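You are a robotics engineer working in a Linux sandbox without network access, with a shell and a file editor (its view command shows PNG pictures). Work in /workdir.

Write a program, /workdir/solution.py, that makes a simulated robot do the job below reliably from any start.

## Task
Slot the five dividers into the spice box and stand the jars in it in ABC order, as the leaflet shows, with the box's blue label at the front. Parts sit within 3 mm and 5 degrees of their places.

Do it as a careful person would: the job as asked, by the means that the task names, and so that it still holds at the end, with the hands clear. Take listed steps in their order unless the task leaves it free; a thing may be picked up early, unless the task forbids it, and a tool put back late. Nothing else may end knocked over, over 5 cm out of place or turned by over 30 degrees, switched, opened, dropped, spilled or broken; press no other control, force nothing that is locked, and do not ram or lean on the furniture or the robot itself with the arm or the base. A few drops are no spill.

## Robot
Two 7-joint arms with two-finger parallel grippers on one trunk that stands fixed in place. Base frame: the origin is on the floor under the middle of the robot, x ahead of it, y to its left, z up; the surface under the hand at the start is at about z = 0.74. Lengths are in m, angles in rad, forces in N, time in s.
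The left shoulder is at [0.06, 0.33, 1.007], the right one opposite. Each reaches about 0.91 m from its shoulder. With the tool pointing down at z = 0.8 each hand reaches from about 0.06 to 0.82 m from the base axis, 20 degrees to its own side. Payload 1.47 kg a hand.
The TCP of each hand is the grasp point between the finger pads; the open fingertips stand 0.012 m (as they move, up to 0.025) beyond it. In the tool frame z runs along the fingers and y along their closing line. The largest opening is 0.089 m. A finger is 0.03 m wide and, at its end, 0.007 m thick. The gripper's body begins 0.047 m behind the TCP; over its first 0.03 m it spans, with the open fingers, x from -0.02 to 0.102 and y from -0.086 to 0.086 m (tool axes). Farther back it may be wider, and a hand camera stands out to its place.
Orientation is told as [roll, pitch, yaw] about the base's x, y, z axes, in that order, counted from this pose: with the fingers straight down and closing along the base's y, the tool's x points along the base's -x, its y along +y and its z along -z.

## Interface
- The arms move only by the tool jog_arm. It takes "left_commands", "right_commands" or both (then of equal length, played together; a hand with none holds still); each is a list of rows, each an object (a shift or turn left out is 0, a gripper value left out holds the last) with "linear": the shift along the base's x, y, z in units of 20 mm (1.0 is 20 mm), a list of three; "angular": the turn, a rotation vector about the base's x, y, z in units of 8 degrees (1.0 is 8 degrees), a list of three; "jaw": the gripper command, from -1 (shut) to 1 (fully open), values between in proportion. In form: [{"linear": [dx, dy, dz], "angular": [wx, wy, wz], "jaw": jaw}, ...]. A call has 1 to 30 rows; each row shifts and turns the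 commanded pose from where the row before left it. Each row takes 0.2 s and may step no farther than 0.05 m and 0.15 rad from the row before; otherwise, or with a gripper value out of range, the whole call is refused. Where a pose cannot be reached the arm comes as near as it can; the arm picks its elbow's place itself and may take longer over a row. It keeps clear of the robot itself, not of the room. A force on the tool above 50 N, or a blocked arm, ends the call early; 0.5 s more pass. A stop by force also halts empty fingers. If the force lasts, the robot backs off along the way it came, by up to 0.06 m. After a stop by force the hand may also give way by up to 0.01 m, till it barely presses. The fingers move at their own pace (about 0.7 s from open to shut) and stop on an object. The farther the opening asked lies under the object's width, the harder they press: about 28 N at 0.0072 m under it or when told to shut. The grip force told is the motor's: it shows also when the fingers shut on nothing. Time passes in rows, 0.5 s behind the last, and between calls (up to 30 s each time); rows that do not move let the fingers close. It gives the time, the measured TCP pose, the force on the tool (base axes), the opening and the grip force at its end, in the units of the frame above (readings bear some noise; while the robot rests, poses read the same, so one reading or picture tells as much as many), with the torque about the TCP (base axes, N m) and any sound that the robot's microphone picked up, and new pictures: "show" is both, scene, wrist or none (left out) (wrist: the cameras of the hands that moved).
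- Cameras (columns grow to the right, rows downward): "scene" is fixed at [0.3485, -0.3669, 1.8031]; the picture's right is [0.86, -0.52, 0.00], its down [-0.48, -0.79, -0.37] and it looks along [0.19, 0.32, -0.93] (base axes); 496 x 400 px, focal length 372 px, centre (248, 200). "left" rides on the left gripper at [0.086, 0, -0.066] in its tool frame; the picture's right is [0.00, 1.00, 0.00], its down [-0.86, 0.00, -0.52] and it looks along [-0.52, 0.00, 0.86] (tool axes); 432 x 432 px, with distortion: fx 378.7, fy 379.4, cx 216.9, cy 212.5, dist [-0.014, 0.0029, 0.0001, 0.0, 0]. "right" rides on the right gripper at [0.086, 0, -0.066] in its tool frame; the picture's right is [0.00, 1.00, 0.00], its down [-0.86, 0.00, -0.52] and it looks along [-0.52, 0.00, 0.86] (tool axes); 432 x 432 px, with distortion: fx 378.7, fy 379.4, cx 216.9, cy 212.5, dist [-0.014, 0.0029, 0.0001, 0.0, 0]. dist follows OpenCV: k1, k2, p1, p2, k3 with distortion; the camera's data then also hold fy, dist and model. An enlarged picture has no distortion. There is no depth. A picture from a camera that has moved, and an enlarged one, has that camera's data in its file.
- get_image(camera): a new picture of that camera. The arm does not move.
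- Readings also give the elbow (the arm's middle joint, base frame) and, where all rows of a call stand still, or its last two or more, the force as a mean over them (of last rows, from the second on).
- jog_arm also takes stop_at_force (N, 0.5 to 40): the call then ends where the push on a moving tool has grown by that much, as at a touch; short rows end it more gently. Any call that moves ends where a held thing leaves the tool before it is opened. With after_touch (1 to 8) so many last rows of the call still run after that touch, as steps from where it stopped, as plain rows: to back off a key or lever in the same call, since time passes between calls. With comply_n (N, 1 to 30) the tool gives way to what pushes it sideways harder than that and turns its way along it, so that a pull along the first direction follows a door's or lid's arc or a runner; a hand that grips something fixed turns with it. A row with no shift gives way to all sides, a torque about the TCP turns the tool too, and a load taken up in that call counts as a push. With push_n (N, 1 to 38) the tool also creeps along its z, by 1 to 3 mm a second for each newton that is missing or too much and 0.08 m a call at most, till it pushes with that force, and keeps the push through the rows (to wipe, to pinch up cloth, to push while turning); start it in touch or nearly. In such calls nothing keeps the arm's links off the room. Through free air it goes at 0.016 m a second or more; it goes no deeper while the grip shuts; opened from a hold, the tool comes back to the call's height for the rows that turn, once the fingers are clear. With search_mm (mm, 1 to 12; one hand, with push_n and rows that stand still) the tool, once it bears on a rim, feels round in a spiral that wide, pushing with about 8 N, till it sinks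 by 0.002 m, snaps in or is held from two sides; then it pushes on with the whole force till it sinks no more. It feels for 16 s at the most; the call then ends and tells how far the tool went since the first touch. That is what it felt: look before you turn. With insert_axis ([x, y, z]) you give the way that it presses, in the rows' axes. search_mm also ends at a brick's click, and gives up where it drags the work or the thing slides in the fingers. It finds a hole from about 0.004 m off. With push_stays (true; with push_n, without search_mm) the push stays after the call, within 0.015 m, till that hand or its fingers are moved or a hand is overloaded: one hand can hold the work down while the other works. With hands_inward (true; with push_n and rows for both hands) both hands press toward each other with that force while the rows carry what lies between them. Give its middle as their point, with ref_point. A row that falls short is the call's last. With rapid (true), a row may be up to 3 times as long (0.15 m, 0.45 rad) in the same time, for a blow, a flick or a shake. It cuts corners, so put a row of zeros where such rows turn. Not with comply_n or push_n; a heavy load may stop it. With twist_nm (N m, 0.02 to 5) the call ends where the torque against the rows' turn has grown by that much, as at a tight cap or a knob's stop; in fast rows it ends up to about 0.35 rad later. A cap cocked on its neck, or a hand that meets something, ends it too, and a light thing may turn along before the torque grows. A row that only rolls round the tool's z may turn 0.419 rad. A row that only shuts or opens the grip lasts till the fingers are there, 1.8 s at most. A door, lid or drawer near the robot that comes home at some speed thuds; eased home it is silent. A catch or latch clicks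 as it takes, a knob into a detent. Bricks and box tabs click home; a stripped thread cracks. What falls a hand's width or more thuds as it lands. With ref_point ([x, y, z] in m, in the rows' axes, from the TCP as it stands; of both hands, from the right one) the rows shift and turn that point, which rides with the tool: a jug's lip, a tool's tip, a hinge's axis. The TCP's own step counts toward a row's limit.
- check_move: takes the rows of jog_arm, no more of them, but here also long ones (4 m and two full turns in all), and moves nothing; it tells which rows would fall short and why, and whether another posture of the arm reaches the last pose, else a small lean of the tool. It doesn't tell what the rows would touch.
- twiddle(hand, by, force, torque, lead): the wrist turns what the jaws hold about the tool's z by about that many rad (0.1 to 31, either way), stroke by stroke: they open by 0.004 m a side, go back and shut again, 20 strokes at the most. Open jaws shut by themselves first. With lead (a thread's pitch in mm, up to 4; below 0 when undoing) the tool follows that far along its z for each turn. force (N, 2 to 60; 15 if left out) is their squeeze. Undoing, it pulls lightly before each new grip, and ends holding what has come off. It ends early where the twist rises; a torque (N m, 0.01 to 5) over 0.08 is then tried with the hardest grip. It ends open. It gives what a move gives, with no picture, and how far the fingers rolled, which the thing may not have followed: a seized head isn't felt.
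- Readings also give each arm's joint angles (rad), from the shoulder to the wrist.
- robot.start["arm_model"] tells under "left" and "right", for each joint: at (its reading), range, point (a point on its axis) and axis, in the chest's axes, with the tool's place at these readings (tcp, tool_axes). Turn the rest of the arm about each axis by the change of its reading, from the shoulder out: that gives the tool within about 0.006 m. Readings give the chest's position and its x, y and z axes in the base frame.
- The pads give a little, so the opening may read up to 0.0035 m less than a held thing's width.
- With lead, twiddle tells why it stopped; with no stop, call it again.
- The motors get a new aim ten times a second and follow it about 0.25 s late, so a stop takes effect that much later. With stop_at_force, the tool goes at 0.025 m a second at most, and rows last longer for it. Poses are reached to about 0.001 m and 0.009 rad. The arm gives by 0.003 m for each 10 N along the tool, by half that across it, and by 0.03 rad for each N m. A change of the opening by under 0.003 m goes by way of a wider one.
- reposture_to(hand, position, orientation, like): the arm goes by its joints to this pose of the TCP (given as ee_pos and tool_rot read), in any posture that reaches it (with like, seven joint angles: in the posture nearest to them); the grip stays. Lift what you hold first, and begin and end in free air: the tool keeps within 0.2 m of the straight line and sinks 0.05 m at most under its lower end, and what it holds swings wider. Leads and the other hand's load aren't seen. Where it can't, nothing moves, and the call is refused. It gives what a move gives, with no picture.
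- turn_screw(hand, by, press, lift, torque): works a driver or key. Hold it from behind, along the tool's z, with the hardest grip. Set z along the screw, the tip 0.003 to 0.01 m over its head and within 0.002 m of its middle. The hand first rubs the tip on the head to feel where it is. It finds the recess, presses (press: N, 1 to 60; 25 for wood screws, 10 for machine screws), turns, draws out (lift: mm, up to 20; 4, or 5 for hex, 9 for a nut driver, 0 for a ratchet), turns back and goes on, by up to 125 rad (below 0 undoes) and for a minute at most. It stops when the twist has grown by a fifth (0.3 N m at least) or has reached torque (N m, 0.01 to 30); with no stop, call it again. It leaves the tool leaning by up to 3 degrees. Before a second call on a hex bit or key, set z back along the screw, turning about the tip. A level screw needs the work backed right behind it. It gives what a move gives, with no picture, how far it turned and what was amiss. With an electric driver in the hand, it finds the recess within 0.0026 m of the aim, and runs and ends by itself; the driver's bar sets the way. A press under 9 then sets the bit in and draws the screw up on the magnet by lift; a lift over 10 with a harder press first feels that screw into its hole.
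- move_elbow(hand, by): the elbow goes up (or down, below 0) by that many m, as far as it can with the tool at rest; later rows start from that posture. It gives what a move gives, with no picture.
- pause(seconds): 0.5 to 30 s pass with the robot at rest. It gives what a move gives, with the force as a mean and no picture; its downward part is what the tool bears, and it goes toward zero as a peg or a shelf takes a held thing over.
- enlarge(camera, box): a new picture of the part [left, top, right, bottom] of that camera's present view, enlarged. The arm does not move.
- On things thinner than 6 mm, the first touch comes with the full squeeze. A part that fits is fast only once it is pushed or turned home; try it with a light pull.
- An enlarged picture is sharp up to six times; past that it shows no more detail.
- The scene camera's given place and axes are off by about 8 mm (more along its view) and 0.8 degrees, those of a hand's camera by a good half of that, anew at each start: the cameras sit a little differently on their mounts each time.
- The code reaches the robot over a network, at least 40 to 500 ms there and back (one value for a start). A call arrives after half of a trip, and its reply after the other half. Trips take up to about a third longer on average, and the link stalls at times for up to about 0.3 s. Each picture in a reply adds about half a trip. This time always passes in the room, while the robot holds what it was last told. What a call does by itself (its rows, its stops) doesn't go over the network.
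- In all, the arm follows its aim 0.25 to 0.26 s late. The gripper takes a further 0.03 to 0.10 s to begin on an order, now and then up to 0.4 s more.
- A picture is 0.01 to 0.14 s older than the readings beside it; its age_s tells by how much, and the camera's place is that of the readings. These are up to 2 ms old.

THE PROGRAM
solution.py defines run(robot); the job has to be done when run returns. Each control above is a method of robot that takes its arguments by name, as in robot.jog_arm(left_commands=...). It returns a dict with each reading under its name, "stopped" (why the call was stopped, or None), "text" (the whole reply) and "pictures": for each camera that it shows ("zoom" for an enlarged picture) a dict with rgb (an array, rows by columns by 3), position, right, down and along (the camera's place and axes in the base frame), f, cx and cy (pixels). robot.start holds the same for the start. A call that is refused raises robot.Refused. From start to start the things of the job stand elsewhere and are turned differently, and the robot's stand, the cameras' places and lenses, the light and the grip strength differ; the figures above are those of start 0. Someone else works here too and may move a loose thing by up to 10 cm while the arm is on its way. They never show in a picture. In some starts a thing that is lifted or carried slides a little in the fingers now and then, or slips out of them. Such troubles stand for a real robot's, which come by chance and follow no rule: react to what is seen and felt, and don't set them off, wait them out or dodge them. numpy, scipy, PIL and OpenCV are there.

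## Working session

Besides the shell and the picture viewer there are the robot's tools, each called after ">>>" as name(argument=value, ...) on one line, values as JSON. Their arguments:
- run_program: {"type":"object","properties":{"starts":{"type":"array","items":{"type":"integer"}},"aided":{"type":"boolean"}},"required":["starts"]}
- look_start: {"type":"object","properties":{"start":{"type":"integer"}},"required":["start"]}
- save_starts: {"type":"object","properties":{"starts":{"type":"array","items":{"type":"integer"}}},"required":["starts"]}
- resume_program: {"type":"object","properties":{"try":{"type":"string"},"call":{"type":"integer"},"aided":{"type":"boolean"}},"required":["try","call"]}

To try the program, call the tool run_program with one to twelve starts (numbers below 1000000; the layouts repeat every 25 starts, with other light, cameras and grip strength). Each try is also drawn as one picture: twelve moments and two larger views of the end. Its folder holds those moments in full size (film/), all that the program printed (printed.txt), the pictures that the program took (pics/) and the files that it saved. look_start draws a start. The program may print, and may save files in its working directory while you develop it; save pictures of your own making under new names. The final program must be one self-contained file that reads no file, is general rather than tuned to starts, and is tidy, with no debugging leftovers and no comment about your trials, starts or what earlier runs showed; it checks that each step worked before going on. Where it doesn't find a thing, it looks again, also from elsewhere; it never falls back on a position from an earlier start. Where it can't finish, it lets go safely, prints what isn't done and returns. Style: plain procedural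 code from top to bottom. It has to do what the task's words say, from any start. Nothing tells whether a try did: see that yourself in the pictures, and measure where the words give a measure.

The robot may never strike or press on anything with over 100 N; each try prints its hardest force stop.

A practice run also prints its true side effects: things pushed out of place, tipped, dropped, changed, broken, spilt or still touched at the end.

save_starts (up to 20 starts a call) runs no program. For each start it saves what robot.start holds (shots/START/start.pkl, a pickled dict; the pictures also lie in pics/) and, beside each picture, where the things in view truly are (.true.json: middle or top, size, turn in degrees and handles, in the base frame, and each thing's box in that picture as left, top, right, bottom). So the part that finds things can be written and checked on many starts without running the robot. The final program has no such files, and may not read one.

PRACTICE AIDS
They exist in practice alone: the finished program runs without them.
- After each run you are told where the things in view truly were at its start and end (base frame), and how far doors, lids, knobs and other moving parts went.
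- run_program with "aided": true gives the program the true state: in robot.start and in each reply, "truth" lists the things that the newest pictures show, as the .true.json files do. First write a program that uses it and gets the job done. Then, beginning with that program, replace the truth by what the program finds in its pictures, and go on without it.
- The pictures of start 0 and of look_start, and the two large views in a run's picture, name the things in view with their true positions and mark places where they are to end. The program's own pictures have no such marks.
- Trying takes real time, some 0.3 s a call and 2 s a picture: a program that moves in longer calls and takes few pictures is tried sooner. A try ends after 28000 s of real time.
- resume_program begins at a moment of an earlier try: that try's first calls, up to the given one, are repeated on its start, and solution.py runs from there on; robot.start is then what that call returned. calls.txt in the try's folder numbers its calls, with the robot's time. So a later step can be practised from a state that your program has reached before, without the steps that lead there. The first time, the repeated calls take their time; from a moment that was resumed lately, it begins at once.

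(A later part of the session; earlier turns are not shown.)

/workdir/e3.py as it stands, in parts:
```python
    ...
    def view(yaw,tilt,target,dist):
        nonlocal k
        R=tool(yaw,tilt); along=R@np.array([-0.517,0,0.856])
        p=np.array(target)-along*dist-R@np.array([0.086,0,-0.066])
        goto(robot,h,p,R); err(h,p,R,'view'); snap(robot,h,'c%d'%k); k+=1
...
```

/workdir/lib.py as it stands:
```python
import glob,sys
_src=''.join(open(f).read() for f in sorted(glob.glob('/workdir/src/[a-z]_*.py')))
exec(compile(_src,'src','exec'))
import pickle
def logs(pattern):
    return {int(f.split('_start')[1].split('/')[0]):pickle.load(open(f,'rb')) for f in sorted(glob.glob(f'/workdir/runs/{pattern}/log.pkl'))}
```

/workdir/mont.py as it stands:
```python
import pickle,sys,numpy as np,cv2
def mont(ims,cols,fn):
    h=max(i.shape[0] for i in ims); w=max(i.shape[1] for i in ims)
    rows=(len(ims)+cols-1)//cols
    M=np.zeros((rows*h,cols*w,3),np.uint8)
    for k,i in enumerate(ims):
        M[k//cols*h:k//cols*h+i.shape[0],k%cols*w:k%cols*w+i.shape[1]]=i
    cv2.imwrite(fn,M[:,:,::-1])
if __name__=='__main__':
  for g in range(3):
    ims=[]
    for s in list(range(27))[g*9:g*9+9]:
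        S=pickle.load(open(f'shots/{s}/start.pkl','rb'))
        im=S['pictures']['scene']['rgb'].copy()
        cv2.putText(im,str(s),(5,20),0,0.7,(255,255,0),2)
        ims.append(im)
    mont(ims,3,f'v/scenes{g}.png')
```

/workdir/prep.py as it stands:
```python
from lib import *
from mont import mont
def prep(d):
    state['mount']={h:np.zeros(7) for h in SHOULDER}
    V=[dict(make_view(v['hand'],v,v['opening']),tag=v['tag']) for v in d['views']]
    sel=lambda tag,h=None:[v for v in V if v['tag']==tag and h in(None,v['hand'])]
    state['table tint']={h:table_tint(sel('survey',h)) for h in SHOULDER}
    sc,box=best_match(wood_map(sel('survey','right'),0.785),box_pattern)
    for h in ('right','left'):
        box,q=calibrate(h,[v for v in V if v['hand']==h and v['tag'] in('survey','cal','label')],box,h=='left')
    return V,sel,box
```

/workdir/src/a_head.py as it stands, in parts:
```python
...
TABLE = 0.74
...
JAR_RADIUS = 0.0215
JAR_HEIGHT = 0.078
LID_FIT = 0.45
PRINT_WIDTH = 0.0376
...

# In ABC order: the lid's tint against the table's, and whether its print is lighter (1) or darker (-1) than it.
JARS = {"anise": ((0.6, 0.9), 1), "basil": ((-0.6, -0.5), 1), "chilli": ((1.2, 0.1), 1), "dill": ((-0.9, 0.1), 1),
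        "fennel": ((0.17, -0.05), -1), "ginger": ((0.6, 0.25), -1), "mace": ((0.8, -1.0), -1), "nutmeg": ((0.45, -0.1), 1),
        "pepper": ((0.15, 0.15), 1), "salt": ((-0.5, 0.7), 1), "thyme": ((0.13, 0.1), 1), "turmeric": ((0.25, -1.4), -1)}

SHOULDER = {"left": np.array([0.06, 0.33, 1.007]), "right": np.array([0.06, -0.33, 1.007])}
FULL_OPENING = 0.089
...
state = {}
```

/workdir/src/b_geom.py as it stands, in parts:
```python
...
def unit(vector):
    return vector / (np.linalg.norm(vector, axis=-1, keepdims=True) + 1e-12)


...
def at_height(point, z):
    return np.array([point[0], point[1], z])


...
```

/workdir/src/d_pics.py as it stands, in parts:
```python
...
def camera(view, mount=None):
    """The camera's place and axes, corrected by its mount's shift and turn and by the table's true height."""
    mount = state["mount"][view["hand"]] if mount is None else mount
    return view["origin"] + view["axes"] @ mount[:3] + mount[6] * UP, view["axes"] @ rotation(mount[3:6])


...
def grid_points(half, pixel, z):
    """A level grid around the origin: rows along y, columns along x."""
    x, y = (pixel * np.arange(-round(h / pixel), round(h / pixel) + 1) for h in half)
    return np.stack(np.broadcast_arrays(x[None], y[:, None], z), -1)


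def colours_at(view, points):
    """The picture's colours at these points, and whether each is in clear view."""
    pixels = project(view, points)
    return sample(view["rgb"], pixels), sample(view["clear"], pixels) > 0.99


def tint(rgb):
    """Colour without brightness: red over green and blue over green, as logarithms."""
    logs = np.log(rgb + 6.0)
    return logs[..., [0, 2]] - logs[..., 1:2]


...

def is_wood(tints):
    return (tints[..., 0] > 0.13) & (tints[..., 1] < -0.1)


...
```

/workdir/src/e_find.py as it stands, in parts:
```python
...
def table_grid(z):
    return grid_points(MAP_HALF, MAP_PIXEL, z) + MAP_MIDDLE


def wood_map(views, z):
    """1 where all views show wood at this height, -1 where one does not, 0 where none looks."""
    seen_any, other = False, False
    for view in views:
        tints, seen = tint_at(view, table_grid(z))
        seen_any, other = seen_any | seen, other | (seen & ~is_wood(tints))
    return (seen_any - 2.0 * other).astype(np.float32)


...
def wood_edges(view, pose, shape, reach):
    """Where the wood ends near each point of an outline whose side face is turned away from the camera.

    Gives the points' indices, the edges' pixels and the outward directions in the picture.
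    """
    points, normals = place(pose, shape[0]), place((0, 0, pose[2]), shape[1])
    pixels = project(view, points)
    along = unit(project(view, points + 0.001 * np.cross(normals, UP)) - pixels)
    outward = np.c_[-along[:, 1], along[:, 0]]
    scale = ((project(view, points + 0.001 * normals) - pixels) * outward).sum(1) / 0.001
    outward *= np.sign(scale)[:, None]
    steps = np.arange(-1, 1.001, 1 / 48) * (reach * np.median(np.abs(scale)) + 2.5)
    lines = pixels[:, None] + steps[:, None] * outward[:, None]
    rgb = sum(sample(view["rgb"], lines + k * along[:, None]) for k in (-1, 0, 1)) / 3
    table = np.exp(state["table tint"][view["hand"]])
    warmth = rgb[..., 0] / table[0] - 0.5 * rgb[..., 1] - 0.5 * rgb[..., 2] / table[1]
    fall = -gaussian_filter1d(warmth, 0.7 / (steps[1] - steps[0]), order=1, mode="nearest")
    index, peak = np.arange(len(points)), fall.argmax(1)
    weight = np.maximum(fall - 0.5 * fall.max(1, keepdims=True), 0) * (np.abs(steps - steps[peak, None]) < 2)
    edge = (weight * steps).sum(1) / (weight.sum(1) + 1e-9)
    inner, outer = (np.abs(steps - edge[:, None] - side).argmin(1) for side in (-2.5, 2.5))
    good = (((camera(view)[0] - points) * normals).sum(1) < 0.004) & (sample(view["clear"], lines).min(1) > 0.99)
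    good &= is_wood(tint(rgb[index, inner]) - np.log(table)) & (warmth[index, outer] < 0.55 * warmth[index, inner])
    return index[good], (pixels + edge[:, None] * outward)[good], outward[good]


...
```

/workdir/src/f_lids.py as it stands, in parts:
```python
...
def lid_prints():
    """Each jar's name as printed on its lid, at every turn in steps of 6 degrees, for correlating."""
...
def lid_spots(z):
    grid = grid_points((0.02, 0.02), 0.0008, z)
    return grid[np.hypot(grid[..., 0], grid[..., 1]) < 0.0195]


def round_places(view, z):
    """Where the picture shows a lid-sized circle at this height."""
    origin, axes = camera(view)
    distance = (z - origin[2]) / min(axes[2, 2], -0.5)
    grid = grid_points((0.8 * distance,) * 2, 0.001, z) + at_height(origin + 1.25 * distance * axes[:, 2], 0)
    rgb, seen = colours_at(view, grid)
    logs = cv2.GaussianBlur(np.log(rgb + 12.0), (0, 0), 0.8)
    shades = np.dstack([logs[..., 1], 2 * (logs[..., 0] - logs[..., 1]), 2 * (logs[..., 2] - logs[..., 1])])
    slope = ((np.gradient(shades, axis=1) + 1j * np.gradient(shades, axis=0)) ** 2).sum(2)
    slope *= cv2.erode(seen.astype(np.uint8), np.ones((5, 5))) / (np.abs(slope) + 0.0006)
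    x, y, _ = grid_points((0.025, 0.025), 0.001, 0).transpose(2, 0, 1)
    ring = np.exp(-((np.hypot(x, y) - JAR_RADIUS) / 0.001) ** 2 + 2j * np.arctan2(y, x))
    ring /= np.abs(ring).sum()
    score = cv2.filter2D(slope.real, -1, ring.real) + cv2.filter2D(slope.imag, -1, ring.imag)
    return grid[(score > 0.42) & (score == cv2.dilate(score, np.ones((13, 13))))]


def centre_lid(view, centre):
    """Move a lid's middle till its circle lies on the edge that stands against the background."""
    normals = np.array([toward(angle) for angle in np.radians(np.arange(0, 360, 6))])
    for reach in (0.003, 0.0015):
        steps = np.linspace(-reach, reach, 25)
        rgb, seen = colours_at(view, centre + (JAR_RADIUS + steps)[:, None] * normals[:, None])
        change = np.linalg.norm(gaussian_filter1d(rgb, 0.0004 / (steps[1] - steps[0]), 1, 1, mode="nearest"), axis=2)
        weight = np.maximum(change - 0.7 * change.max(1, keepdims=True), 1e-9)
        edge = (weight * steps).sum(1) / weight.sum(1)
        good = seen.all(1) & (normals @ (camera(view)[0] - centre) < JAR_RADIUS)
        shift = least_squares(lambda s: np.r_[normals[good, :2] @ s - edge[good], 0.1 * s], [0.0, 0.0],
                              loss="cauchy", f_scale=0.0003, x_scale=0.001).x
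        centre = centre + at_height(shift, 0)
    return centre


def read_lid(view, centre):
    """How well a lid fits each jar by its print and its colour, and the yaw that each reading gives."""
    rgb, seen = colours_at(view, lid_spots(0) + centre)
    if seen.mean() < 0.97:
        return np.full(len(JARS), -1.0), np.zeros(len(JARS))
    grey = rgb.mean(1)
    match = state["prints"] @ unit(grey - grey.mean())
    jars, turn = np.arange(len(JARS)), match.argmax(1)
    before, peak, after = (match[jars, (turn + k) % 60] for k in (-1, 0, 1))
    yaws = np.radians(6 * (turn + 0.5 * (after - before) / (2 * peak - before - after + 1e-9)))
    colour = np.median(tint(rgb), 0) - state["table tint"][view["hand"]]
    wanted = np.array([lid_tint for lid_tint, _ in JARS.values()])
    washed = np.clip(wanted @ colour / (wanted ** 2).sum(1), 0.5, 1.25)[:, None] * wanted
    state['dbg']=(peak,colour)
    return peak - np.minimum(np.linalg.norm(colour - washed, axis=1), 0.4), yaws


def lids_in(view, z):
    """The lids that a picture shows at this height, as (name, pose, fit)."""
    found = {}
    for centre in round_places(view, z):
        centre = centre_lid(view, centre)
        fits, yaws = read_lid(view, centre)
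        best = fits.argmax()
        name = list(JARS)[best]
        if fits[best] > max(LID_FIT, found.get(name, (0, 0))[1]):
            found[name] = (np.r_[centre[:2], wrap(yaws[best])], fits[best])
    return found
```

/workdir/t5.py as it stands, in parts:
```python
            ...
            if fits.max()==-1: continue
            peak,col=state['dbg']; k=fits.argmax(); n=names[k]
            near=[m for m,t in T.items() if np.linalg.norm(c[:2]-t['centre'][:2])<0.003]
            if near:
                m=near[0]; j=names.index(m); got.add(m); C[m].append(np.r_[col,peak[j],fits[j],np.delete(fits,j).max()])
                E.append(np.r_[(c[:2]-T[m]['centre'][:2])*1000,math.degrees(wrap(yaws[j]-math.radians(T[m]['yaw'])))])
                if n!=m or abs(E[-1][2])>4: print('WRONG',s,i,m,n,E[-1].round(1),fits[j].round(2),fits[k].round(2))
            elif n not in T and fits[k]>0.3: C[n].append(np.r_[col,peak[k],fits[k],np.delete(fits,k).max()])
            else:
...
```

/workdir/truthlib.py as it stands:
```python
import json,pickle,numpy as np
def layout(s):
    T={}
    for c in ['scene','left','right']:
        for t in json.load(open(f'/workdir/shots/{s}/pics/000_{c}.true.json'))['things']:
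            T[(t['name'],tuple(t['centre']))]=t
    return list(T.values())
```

View /workdir/v/a.png

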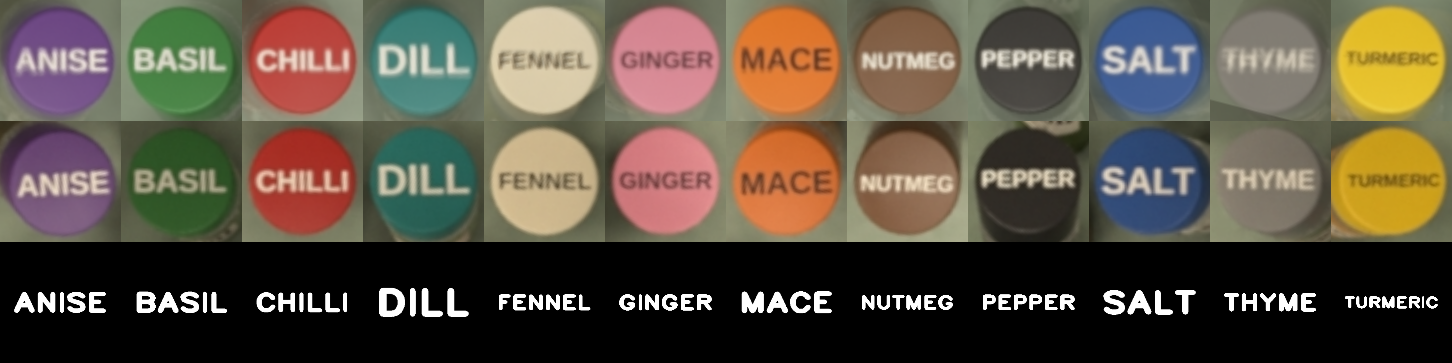

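```bash
cd /workdir && cat > t7.py <<'E'
from prep import *
L=logs('014*'); names=list(JARS); R=[]
for s,d in L.items():
    V,sel,box=prep(d); state['prints']=lid_prints(); T={t['name'].split()[0]:t for t in d['truth'][6:]}
    off=box[:2]-d['truth'][0]['centre'][:2]
    for v in sel('jars')+sel('survey'):
        for n,(p,f) in lids_in(v,0.818).items():
            if n not in T: continue
            e=p[:2]-T[n]['centre'][:2]-off
            if np.linalg.norm(e)>0.005: continue
            r=at_height(p,0.818)-camera(v)[0]; u=unit(r[:2]); R.append((np.linalg.norm(r[:2])/-r[2],e@u*1000,np.cross(np.r_[u,0],np.r_[e,0])[2]*1000,names.index(n)))
R=np.array(R)
for a,b in ((0,.1),(.1,.2),(.2,.3),(.3,.45),(.45,.6),(.6,1)):
    m=(R[:,0]>=a)&(R[:,0]<b); print(a,m.sum(),R[m,1:3].mean(0).round(2),R[m,1:3].std(0).round(2))
for k in range(10):
    m=R[:,3]==k; print(names[k],R[m,1:3].mean(0).round(2),R[m,1:3].std(0).round(2))
E
python t7.py
```

```text
0 13 [-0.06  0.14] [0.37 0.38]
0.1 15 [-0.32 -0.18] [0.35 0.5 ]
0.2 32 [-0.46  0.  ] [0.51 0.34]
0.3 47 [-0.45 -0.05] [0.38 0.42]
0.45 27 [-0.37 -0.06] [0.34 0.39]
0.6 17 [-0.47 -0.24] [0.42 0.46]
anise [-0.38 -0.07] [0.42 0.52]
basil [-0.55 -0.35] [0.44 0.36]
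chilli [-0.39  0.17] [0.29 0.33]
dill [-0.33  0.04] [0.51 0.39]
fennel [-0.08  0.06] [0.25 0.34]
ginger [-0.54 -0.16] [0.43 0.43]
mace [-0.39 -0.16] [0.34 0.36]
nutmeg [-0.31  0.05] [0.35 0.29]
pepper [-0.59 -0.08] [0.33 0.46]
salt [-0.27  0.01] [0.44 0.36]
```

```bash
cd /workdir && python - <<'E'
s=open('src/f_lids.py').read()
s=s.replace("centre + (JAR_RADIUS + steps)","centre + (LID_RADIUS + steps)").replace("np.hypot(x, y) - JAR_RADIUS","np.hypot(x, y) - LID_RADIUS")
old=s[s.index('def read_lid'):s.index('def lids_in')]
new='''def read_lid(view, centre):
    """How well a lid fits each jar by its print and its colour, and the yaw that each reading gives."""
    shifts = grid_points((0.001, 0.001), 0.0005, 0).reshape(-1, 1, 3)
    rgb, seen = colours_at(view, lid_spots(0) + centre + shifts)
    if seen.mean() < 0.97:
        return np.full(len(JARS), -1.0), np.zeros(len(JARS))
    grey = rgb.mean(2)
    match = (state["prints"] @ unit(grey - grey.mean(1, keepdims=True)).T).max(2)
    jars, turn = np.arange(len(JARS)), match.argmax(1)
    before, peak, after = (match[jars, (turn + k) % 60] for k in (-1, 0, 1))
    yaws = np.radians(6 * (turn + 0.5 * (after - before) / (2 * peak - before - after + 1e-9)))
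    colour = np.median(shade(rgb), (0, 1)) - state["table shade"][view["hand"]]
    wanted = np.array([lid_shade for lid_shade, _ in JARS.values()])
    glare = np.clip((wanted[:, :2] @ colour[:2]) / (wanted[:, :2] ** 2).sum(1), 0.4, 1.3)
    misfit = np.c_[colour[:2] - glare[:, None] * wanted[:, :2], 0.25 * (colour[2] - wanted[:, 2])]
    state['dbg']=(peak,colour,peak-match[jars,(turn+30)%60])
    return peak - np.minimum(np.linalg.norm(misfit, axis=1), 0.4), yaws


'''
s=s.replace(old,new); open('src/f_lids.py','w').write(s)
s=open('src/d_pics.py').read()
old=s[s.index('def tint(rgb)'):]
new='''def shade(rgb):
    """A colour as logarithms: red over green, blue over green, and brightness."""
    logs = np.log(rgb + 6.0)
    return np.stack([logs[..., 0] - logs[..., 1], logs[..., 2] - logs[..., 1], np.log(rgb.mean(-1) + 6.0)], -1)


def table_shade(views):
    """The commonest shade in these pictures, which is the table's."""
    shades = np.concatenate([shade(cv2.blur(v["rgb"], (5, 5)))[v["clear"] > 0][::7] for v in views])
    counts, reds, blues = np.histogram2d(shades[:, 0], shades[:, 1], 60, [(-0.6, 0.6), (-0.6, 0.6)])
    red, blue = np.unravel_index(cv2.blur(counts, (3, 3)).argmax(), counts.shape)
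    return np.median(shades[np.hypot(shades[:, 0] - reds[red], shades[:, 1] - blues[blue]) < 0.1], 0)


def shades_at(view, points):
    """The shade against the table's at these points, and whether each is in clear view."""
    rgb, seen = colours_at(view, points)
    return shade(rgb) - state["table shade"][view["hand"]], seen


def is_wood(shades):
    return (shades[..., 0] > 0.13) & (shades[..., 1] < -0.1)


def is_bare(shades):
    return np.hypot(shades[..., 0], shades[..., 1]) < 0.085


'''
s=s.replace(old,new); open('src/d_pics.py','w').write(s)
s=open('src/e_find.py').read()
s=s.replace("tints, seen = tint_at","shades, seen = shades_at").replace("is_wood(tints)","is_wood(shades)")
s=s.replace('''    table = np.exp(state["table tint"][view["hand"]])
    warmth = rgb[..., 0] / table[0] - 0.5 * rgb[..., 1] - 0.5 * rgb[..., 2] / table[1]''','''    table = state["table shade"][view["hand"]]
    warmth = rgb @ [math.exp(-table[0]), -0.5, -0.5 * math.exp(-table[1])]''').replace("is_wood(tint(rgb[index, inner]) - np.log(table))","is_wood(shade(rgb[index, inner]) - table)")
open('src/e_find.py','w').write(s)
s=open('src/a_head.py').read()
s=s.replace("LID_FIT =","LID_RADIUS = 0.0211\nLID_FIT =")
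old=s[s.index('# In ABC order'):s.index('SHOULDER =')]
new='''# In ABC order: the lid's shade against the table's, and whether its print is lighter (1) or darker (-1) than it.
JARS = {"anise": ((0.45, 0.74, -0.3), 1), "basil": ((-0.53, -0.48, -0.5), 1), "chilli": ((1.0, 0.08, -0.3), 1),
        "dill": ((-0.66, 0.12, -0.3), 1), "fennel": ((0.13, -0.01, 0.4), -1), "ginger": ((0.48, 0.25, 0.2), -1),
        "mace": ((0.68, -0.67, 0.0), -1), "nutmeg": ((0.36, -0.12, -0.2), 1), "pepper": ((0.1, 0.1, -0.8), 1),
        "salt": ((-0.3, 0.62, -0.3), 1), "thyme": ((0.09, 0.12, 0.0), 1), "turmeric": ((0.26, -1.33, 0.1), -1)}

'''
s=s.replace(old,new); open('src/a_head.py','w').write(s)
E
sed -i "s/state\['table tint'\]={h:table_tint/state['table shade']={h:table_shade/" prep.py; sed -i "s/peak,col=state\['dbg'\]/peak,col,flip=state['dbg']/; s/np.r_\[col,peak\[j\]/np.r_[col,flip[j],peak[j]/; s/np.r_\[col,peak\[k\]/np.r_[col,flip[k],peak[k]/" t5.py; python t5.py '014*'
```

```text
0 time 2.0
false 12 20 chilli 0.39 [0.557 0.28  0.818] [0.558, 0.264, 0.779]
12 time 1.8
17 time 1.6
false 4 10 chilli 0.43 [0.588 0.281 0.818] [0.582, 0.269, 0.779]
4 time 1.8
anise 16 [ 0.45  0.74 -0.27  0.17  0.91  0.88  0.36] [ 0.29  0.51 -0.48  0.12  0.81  0.75  0.29] [ 0.49  0.8  -0.03  0.23  0.93  0.92  0.4 ]
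basil 17 [-0.53 -0.48 -0.46  0.26  0.93  0.91  0.38] [-0.57 -0.51 -0.76  0.17  0.9   0.85  0.31] [-0.33 -0.29 -0.3   0.38  0.97  0.94  0.4 ]
chilli 14 [ 0.88  0.08 -0.15  0.23  0.9   0.86  0.32] [ 0.51  0.02 -0.48  0.13  0.83  0.74  0.27] [1.23 0.09 0.04 0.3  0.95 0.91 0.43]
dill 18 [-0.65  0.12 -0.25  0.4   0.93  0.9   0.24] [-0.77  0.11 -0.49  0.38  0.85  0.75  0.21] [-0.28  0.13  0.    0.42  0.95  0.92  0.32]
fennel 9 [ 0.13 -0.01  0.38  0.15  0.92  0.89  0.63] [ 0.08 -0.03  0.22  0.09  0.9   0.86  0.55] [0.14 0.04 0.46 0.21 0.93 0.91 0.68]
ginger 16 [0.48 0.25 0.27 0.12 0.9  0.87 0.36] [0.22 0.22 0.06 0.07 0.88 0.8  0.29] [0.56 0.26 0.42 0.15 0.93 0.9  0.47]
mace 16 [ 0.67 -0.67 -0.07  0.31  0.89  0.82  0.2 ] [ 0.27 -0.86 -0.21  0.25  0.77  0.61  0.08] [ 0.72 -0.24  0.07  0.36  0.94  0.89  0.28]
nutmeg 13 [ 0.36 -0.12 -0.38  0.12  0.91  0.85  0.57] [ 0.26 -0.21 -0.6   0.08  0.84  0.78  0.46] [ 0.41  0.   -0.04  0.18  0.94  0.91  0.63]
pepper 15 [ 0.1   0.1  -0.93  0.15  0.92  0.88  0.61] [ 0.09  0.09 -1.06  0.09  0.88  0.76  0.56] [ 0.12  0.12 -0.31  0.17  0.95  0.94  0.64]
salt 20 [-0.27  0.62 -0.25  0.38  0.92  0.86  0.28] [-0.4   0.42 -0.53  0.1   0.62  0.49  0.19] [-0.07  0.69  0.07  0.41  0.94  0.92  0.33]
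thyme 14 [0.09 0.12 0.12 0.18 0.91 0.86 0.51] [ 0.08  0.11 -0.35  0.    0.61  0.55  0.38] [0.09 0.14 0.25 0.28 0.94 0.93 0.57]
turmeric 14 [ 0.26 -1.33  0.08  0.07  0.92  0.89  0.38] [ 0.14 -1.4  -0.09  0.04  0.77  0.68  0.23] [ 0.26 -0.81  0.25  0.12  0.95  0.94  0.44]
[-0.12  0.09 -0.11] [0.7  0.5  0.51] 125 0.43066716986081666
```

```bash
cd /workdir && sed -i 's/LID_FIT = 0.45/LID_FIT = 0.5/' src/a_head.py && cat > t8.py <<'E'
from prep import *
L=logs('014*'); ims=[]
for s,d in L.items():
    V,sel,box=prep(d)
    G=table_grid(TABLE); bare=False; seen=False; acc=0; n=0
    for v in V:
        sh,ok=shades_at(dict(v,rgb=cv2.blur(v['rgb'],(3,3))),G); bare=bare|(ok&is_bare(sh)); seen=seen|ok
        acc=acc+colours_at(v,G)[0]*ok[...,None]; n=n+ok
    im=acc/np.maximum(n,1)[...,None]; im[bare]=(0,120,0)
    im[:, ::25]*=0.6; im[15::25]*=0.6
    ims.append(cv2.resize(im.transpose(1,0,2)[::-1,::-1].astype(np.uint8),None,fx=2,fy=2))
mont(ims,2,'v/a.png')
E
python t8.py
```

```text
(no output)
```

View /workdir/v/a.png

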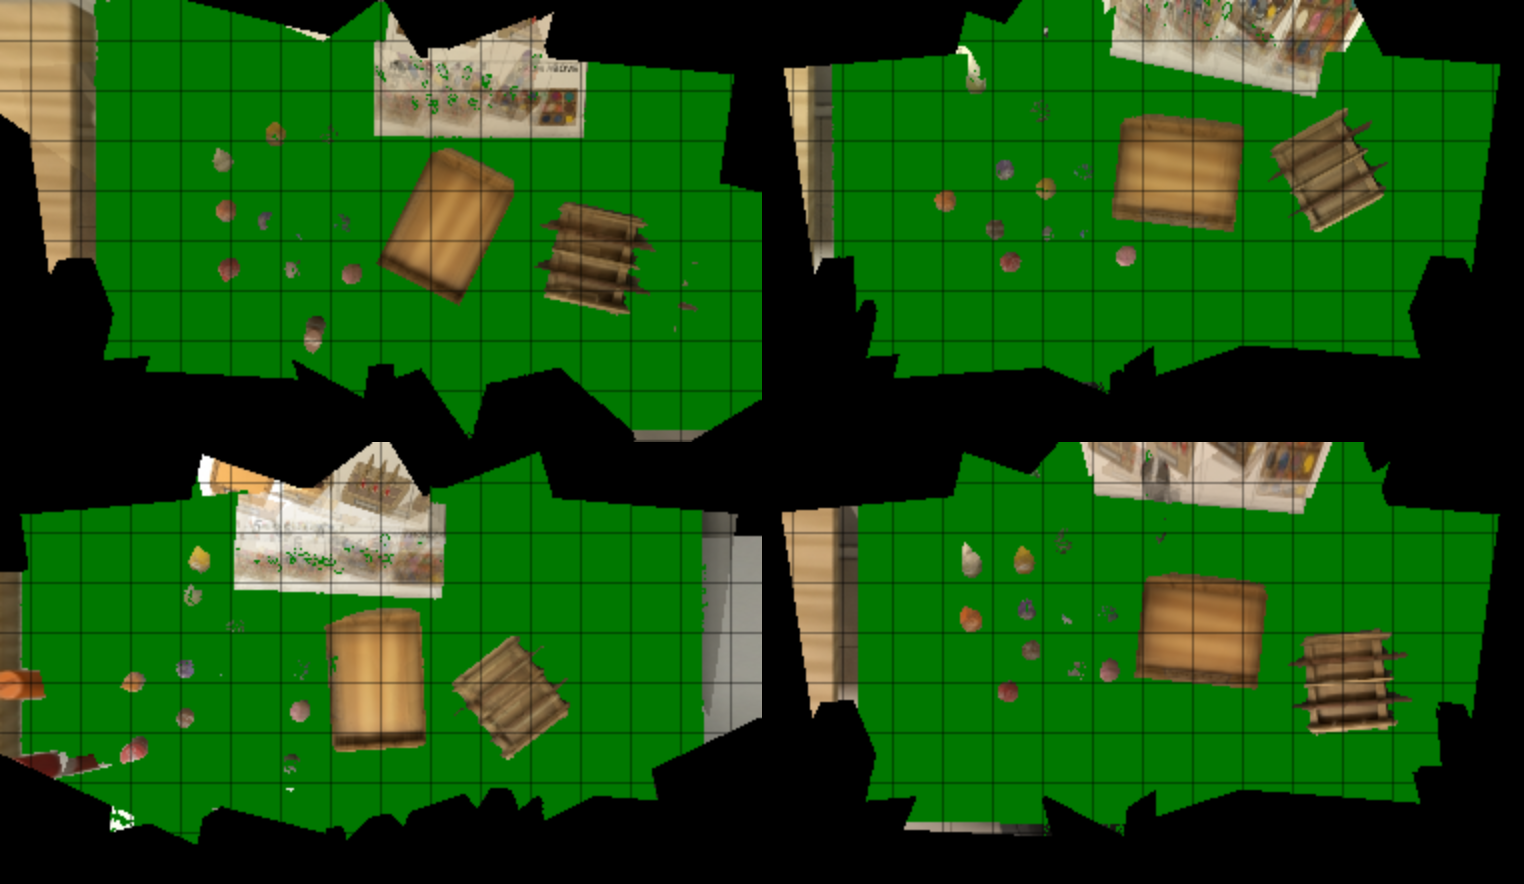

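```bash
cd /workdir && cat > t9.py <<'E'
from lib import *
from truthlib import layout
for s in range(25):
    T=layout(s); b=[t for t in T if t['name']=='spice box'][0]
    D=sorted([t for t in T if 'divider' in t['name']],key=lambda t:-np.hypot(t['centre'][0]-0.06,t['centre'][1]+0.33))
    J=[t for t in T if 'jar' in t['name']]
    r=lambda t,h:np.linalg.norm(np.array(t['centre'][:2])-SHOULDER[h][:2])
    far=sorted([min(r(t,'left'),r(t,'right')) for t in J])[::-1]
    print(s,b['centre'][:2],b['yaw'],'rack',np.mean([t['centre'][:2] for t in D],0).round(2),D[0]['yaw'],len(D),[round(float(r(t,'right')),3) for t in D[:2]],'jars',np.round(far[:4],2))
E
python t9.py
```

```text
0 [0.623, -0.129] 153.0 rack [ 0.57 -0.42] -102.0 5 [0.593, 0.554] jars [0.78 0.71 0.7  0.63]
1 [0.62, -0.105] -88.0 rack [ 0.5  -0.38] -118.0 5 [0.52, 0.482] jars [0.76 0.72 0.7  0.64]
2 [0.691, -0.124] -84.0 rack [ 0.65 -0.42] -113.0 5 [0.673, 0.634] jars [0.79 0.77 0.76 0.7 ]
3 [0.574, -0.117] -97.0 rack [ 0.65 -0.4 ] -102.0 5 [0.678, 0.638] jars [0.8  0.77 0.7  0.63]
4 [0.692, -0.115] -96.0 rack [ 0.6 -0.4] -85.0 5 [0.625, 0.585] jars [0.87 0.83 0.77 0.72]
5 [0.622, -0.063] -85.0 rack [ 0.56 -0.36] -68.0 5 [0.576, 0.539] jars [0.81 0.73 0.71 0.66]
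6 [0.61, -0.138] -95.0 rack [ 0.61 -0.45] -64.0 5 [0.629, 0.596] jars [0.75 0.7  0.69 0.67]
7 [0.593, -0.011] -80.0 rack [ 0.55 -0.3 ] -59.0 5 [0.562, 0.526] jars [0.77 0.74 0.68 0.6 ]
8 [0.694, 0.02] -93.0 rack [ 0.58 -0.27] -52.0 5 [0.592, 0.557] jars [0.75 0.73 0.7  0.63]
9 [0.628, -0.165] -78.0 rack [ 0.63 -0.45] -113.0 5 [0.666, 0.628] jars [0.8  0.77 0.75 0.7 ]
10 [0.653, -0.074] -94.0 rack [ 0.53 -0.37] -116.0 5 [0.545, 0.507] jars [0.79 0.71 0.68 0.61]
11 [0.641, -0.044] -90.0 rack [ 0.56 -0.31] -110.0 5 [0.579, 0.541] jars [0.74 0.72 0.66 0.6 ]
12 [0.726, -0.069] -96.0 rack [ 0.74 -0.37] -61.0 5 [0.746, 0.711] jars [0.85 0.85 0.81 0.71]
13 [0.644, 0.016] 4.0 rack [ 0.61 -0.26] -121.0 5 [0.616, 0.584] jars [0.74 0.68 0.66 0.58]
14 [0.638, -0.135] -96.0 rack [ 0.65 -0.44] -105.0 5 [0.677, 0.636] jars [0.81 0.77 0.76 0.69]
15 [0.637, 0.035] -90.0 rack [ 0.57 -0.26] -119.0 5 [0.582, 0.548] jars [0.77 0.69 0.67 0.59]
16 [0.617, -0.132] -86.0 rack [ 0.69 -0.41] -54.0 5 [0.692, 0.661] jars [0.78 0.73 0.72 0.68]
17 [0.598, 0.01] -176.0 rack [ 0.57 -0.26] -52.0 5 [0.588, 0.552] jars [0.72 0.65 0.59 0.59]
18 [0.565, -0.071] -98.0 rack [ 0.62 -0.4 ] -56.0 5 [0.629, 0.598] jars [0.75 0.74 0.68 0.68]
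19 [0.588, -0.167] -88.0 rack [ 0.52 -0.47] -60.0 5 [0.537, 0.507] jars [0.81 0.79 0.75 0.66]
20 [0.582, -0.004] 178.0 rack [ 0.63 -0.26] -111.0 5 [0.643, 0.607] jars [0.74 0.67 0.66 0.63]
21 [0.64, 0.042] -91.0 rack [ 0.55 -0.23] -65.0 5 [0.582, 0.543] jars [0.8  0.72 0.7  0.7 ]
22 [0.599, -0.077] -19.0 rack [ 0.62 -0.4 ] -115.0 5 [0.643, 0.605] jars [0.78 0.73 0.67 0.65]
23 [0.633, -0.125] -82.0 rack [ 0.54 -0.42] -97.0 5 [0.571, 0.531] jars [0.75 0.69 0.67 0.61]
24 [0.587, -0.127] -94.0 rack [ 0.59 -0.44] -92.0 5 [0.62, 0.581] jars [0.79 0.78 0.77 0.68]
```

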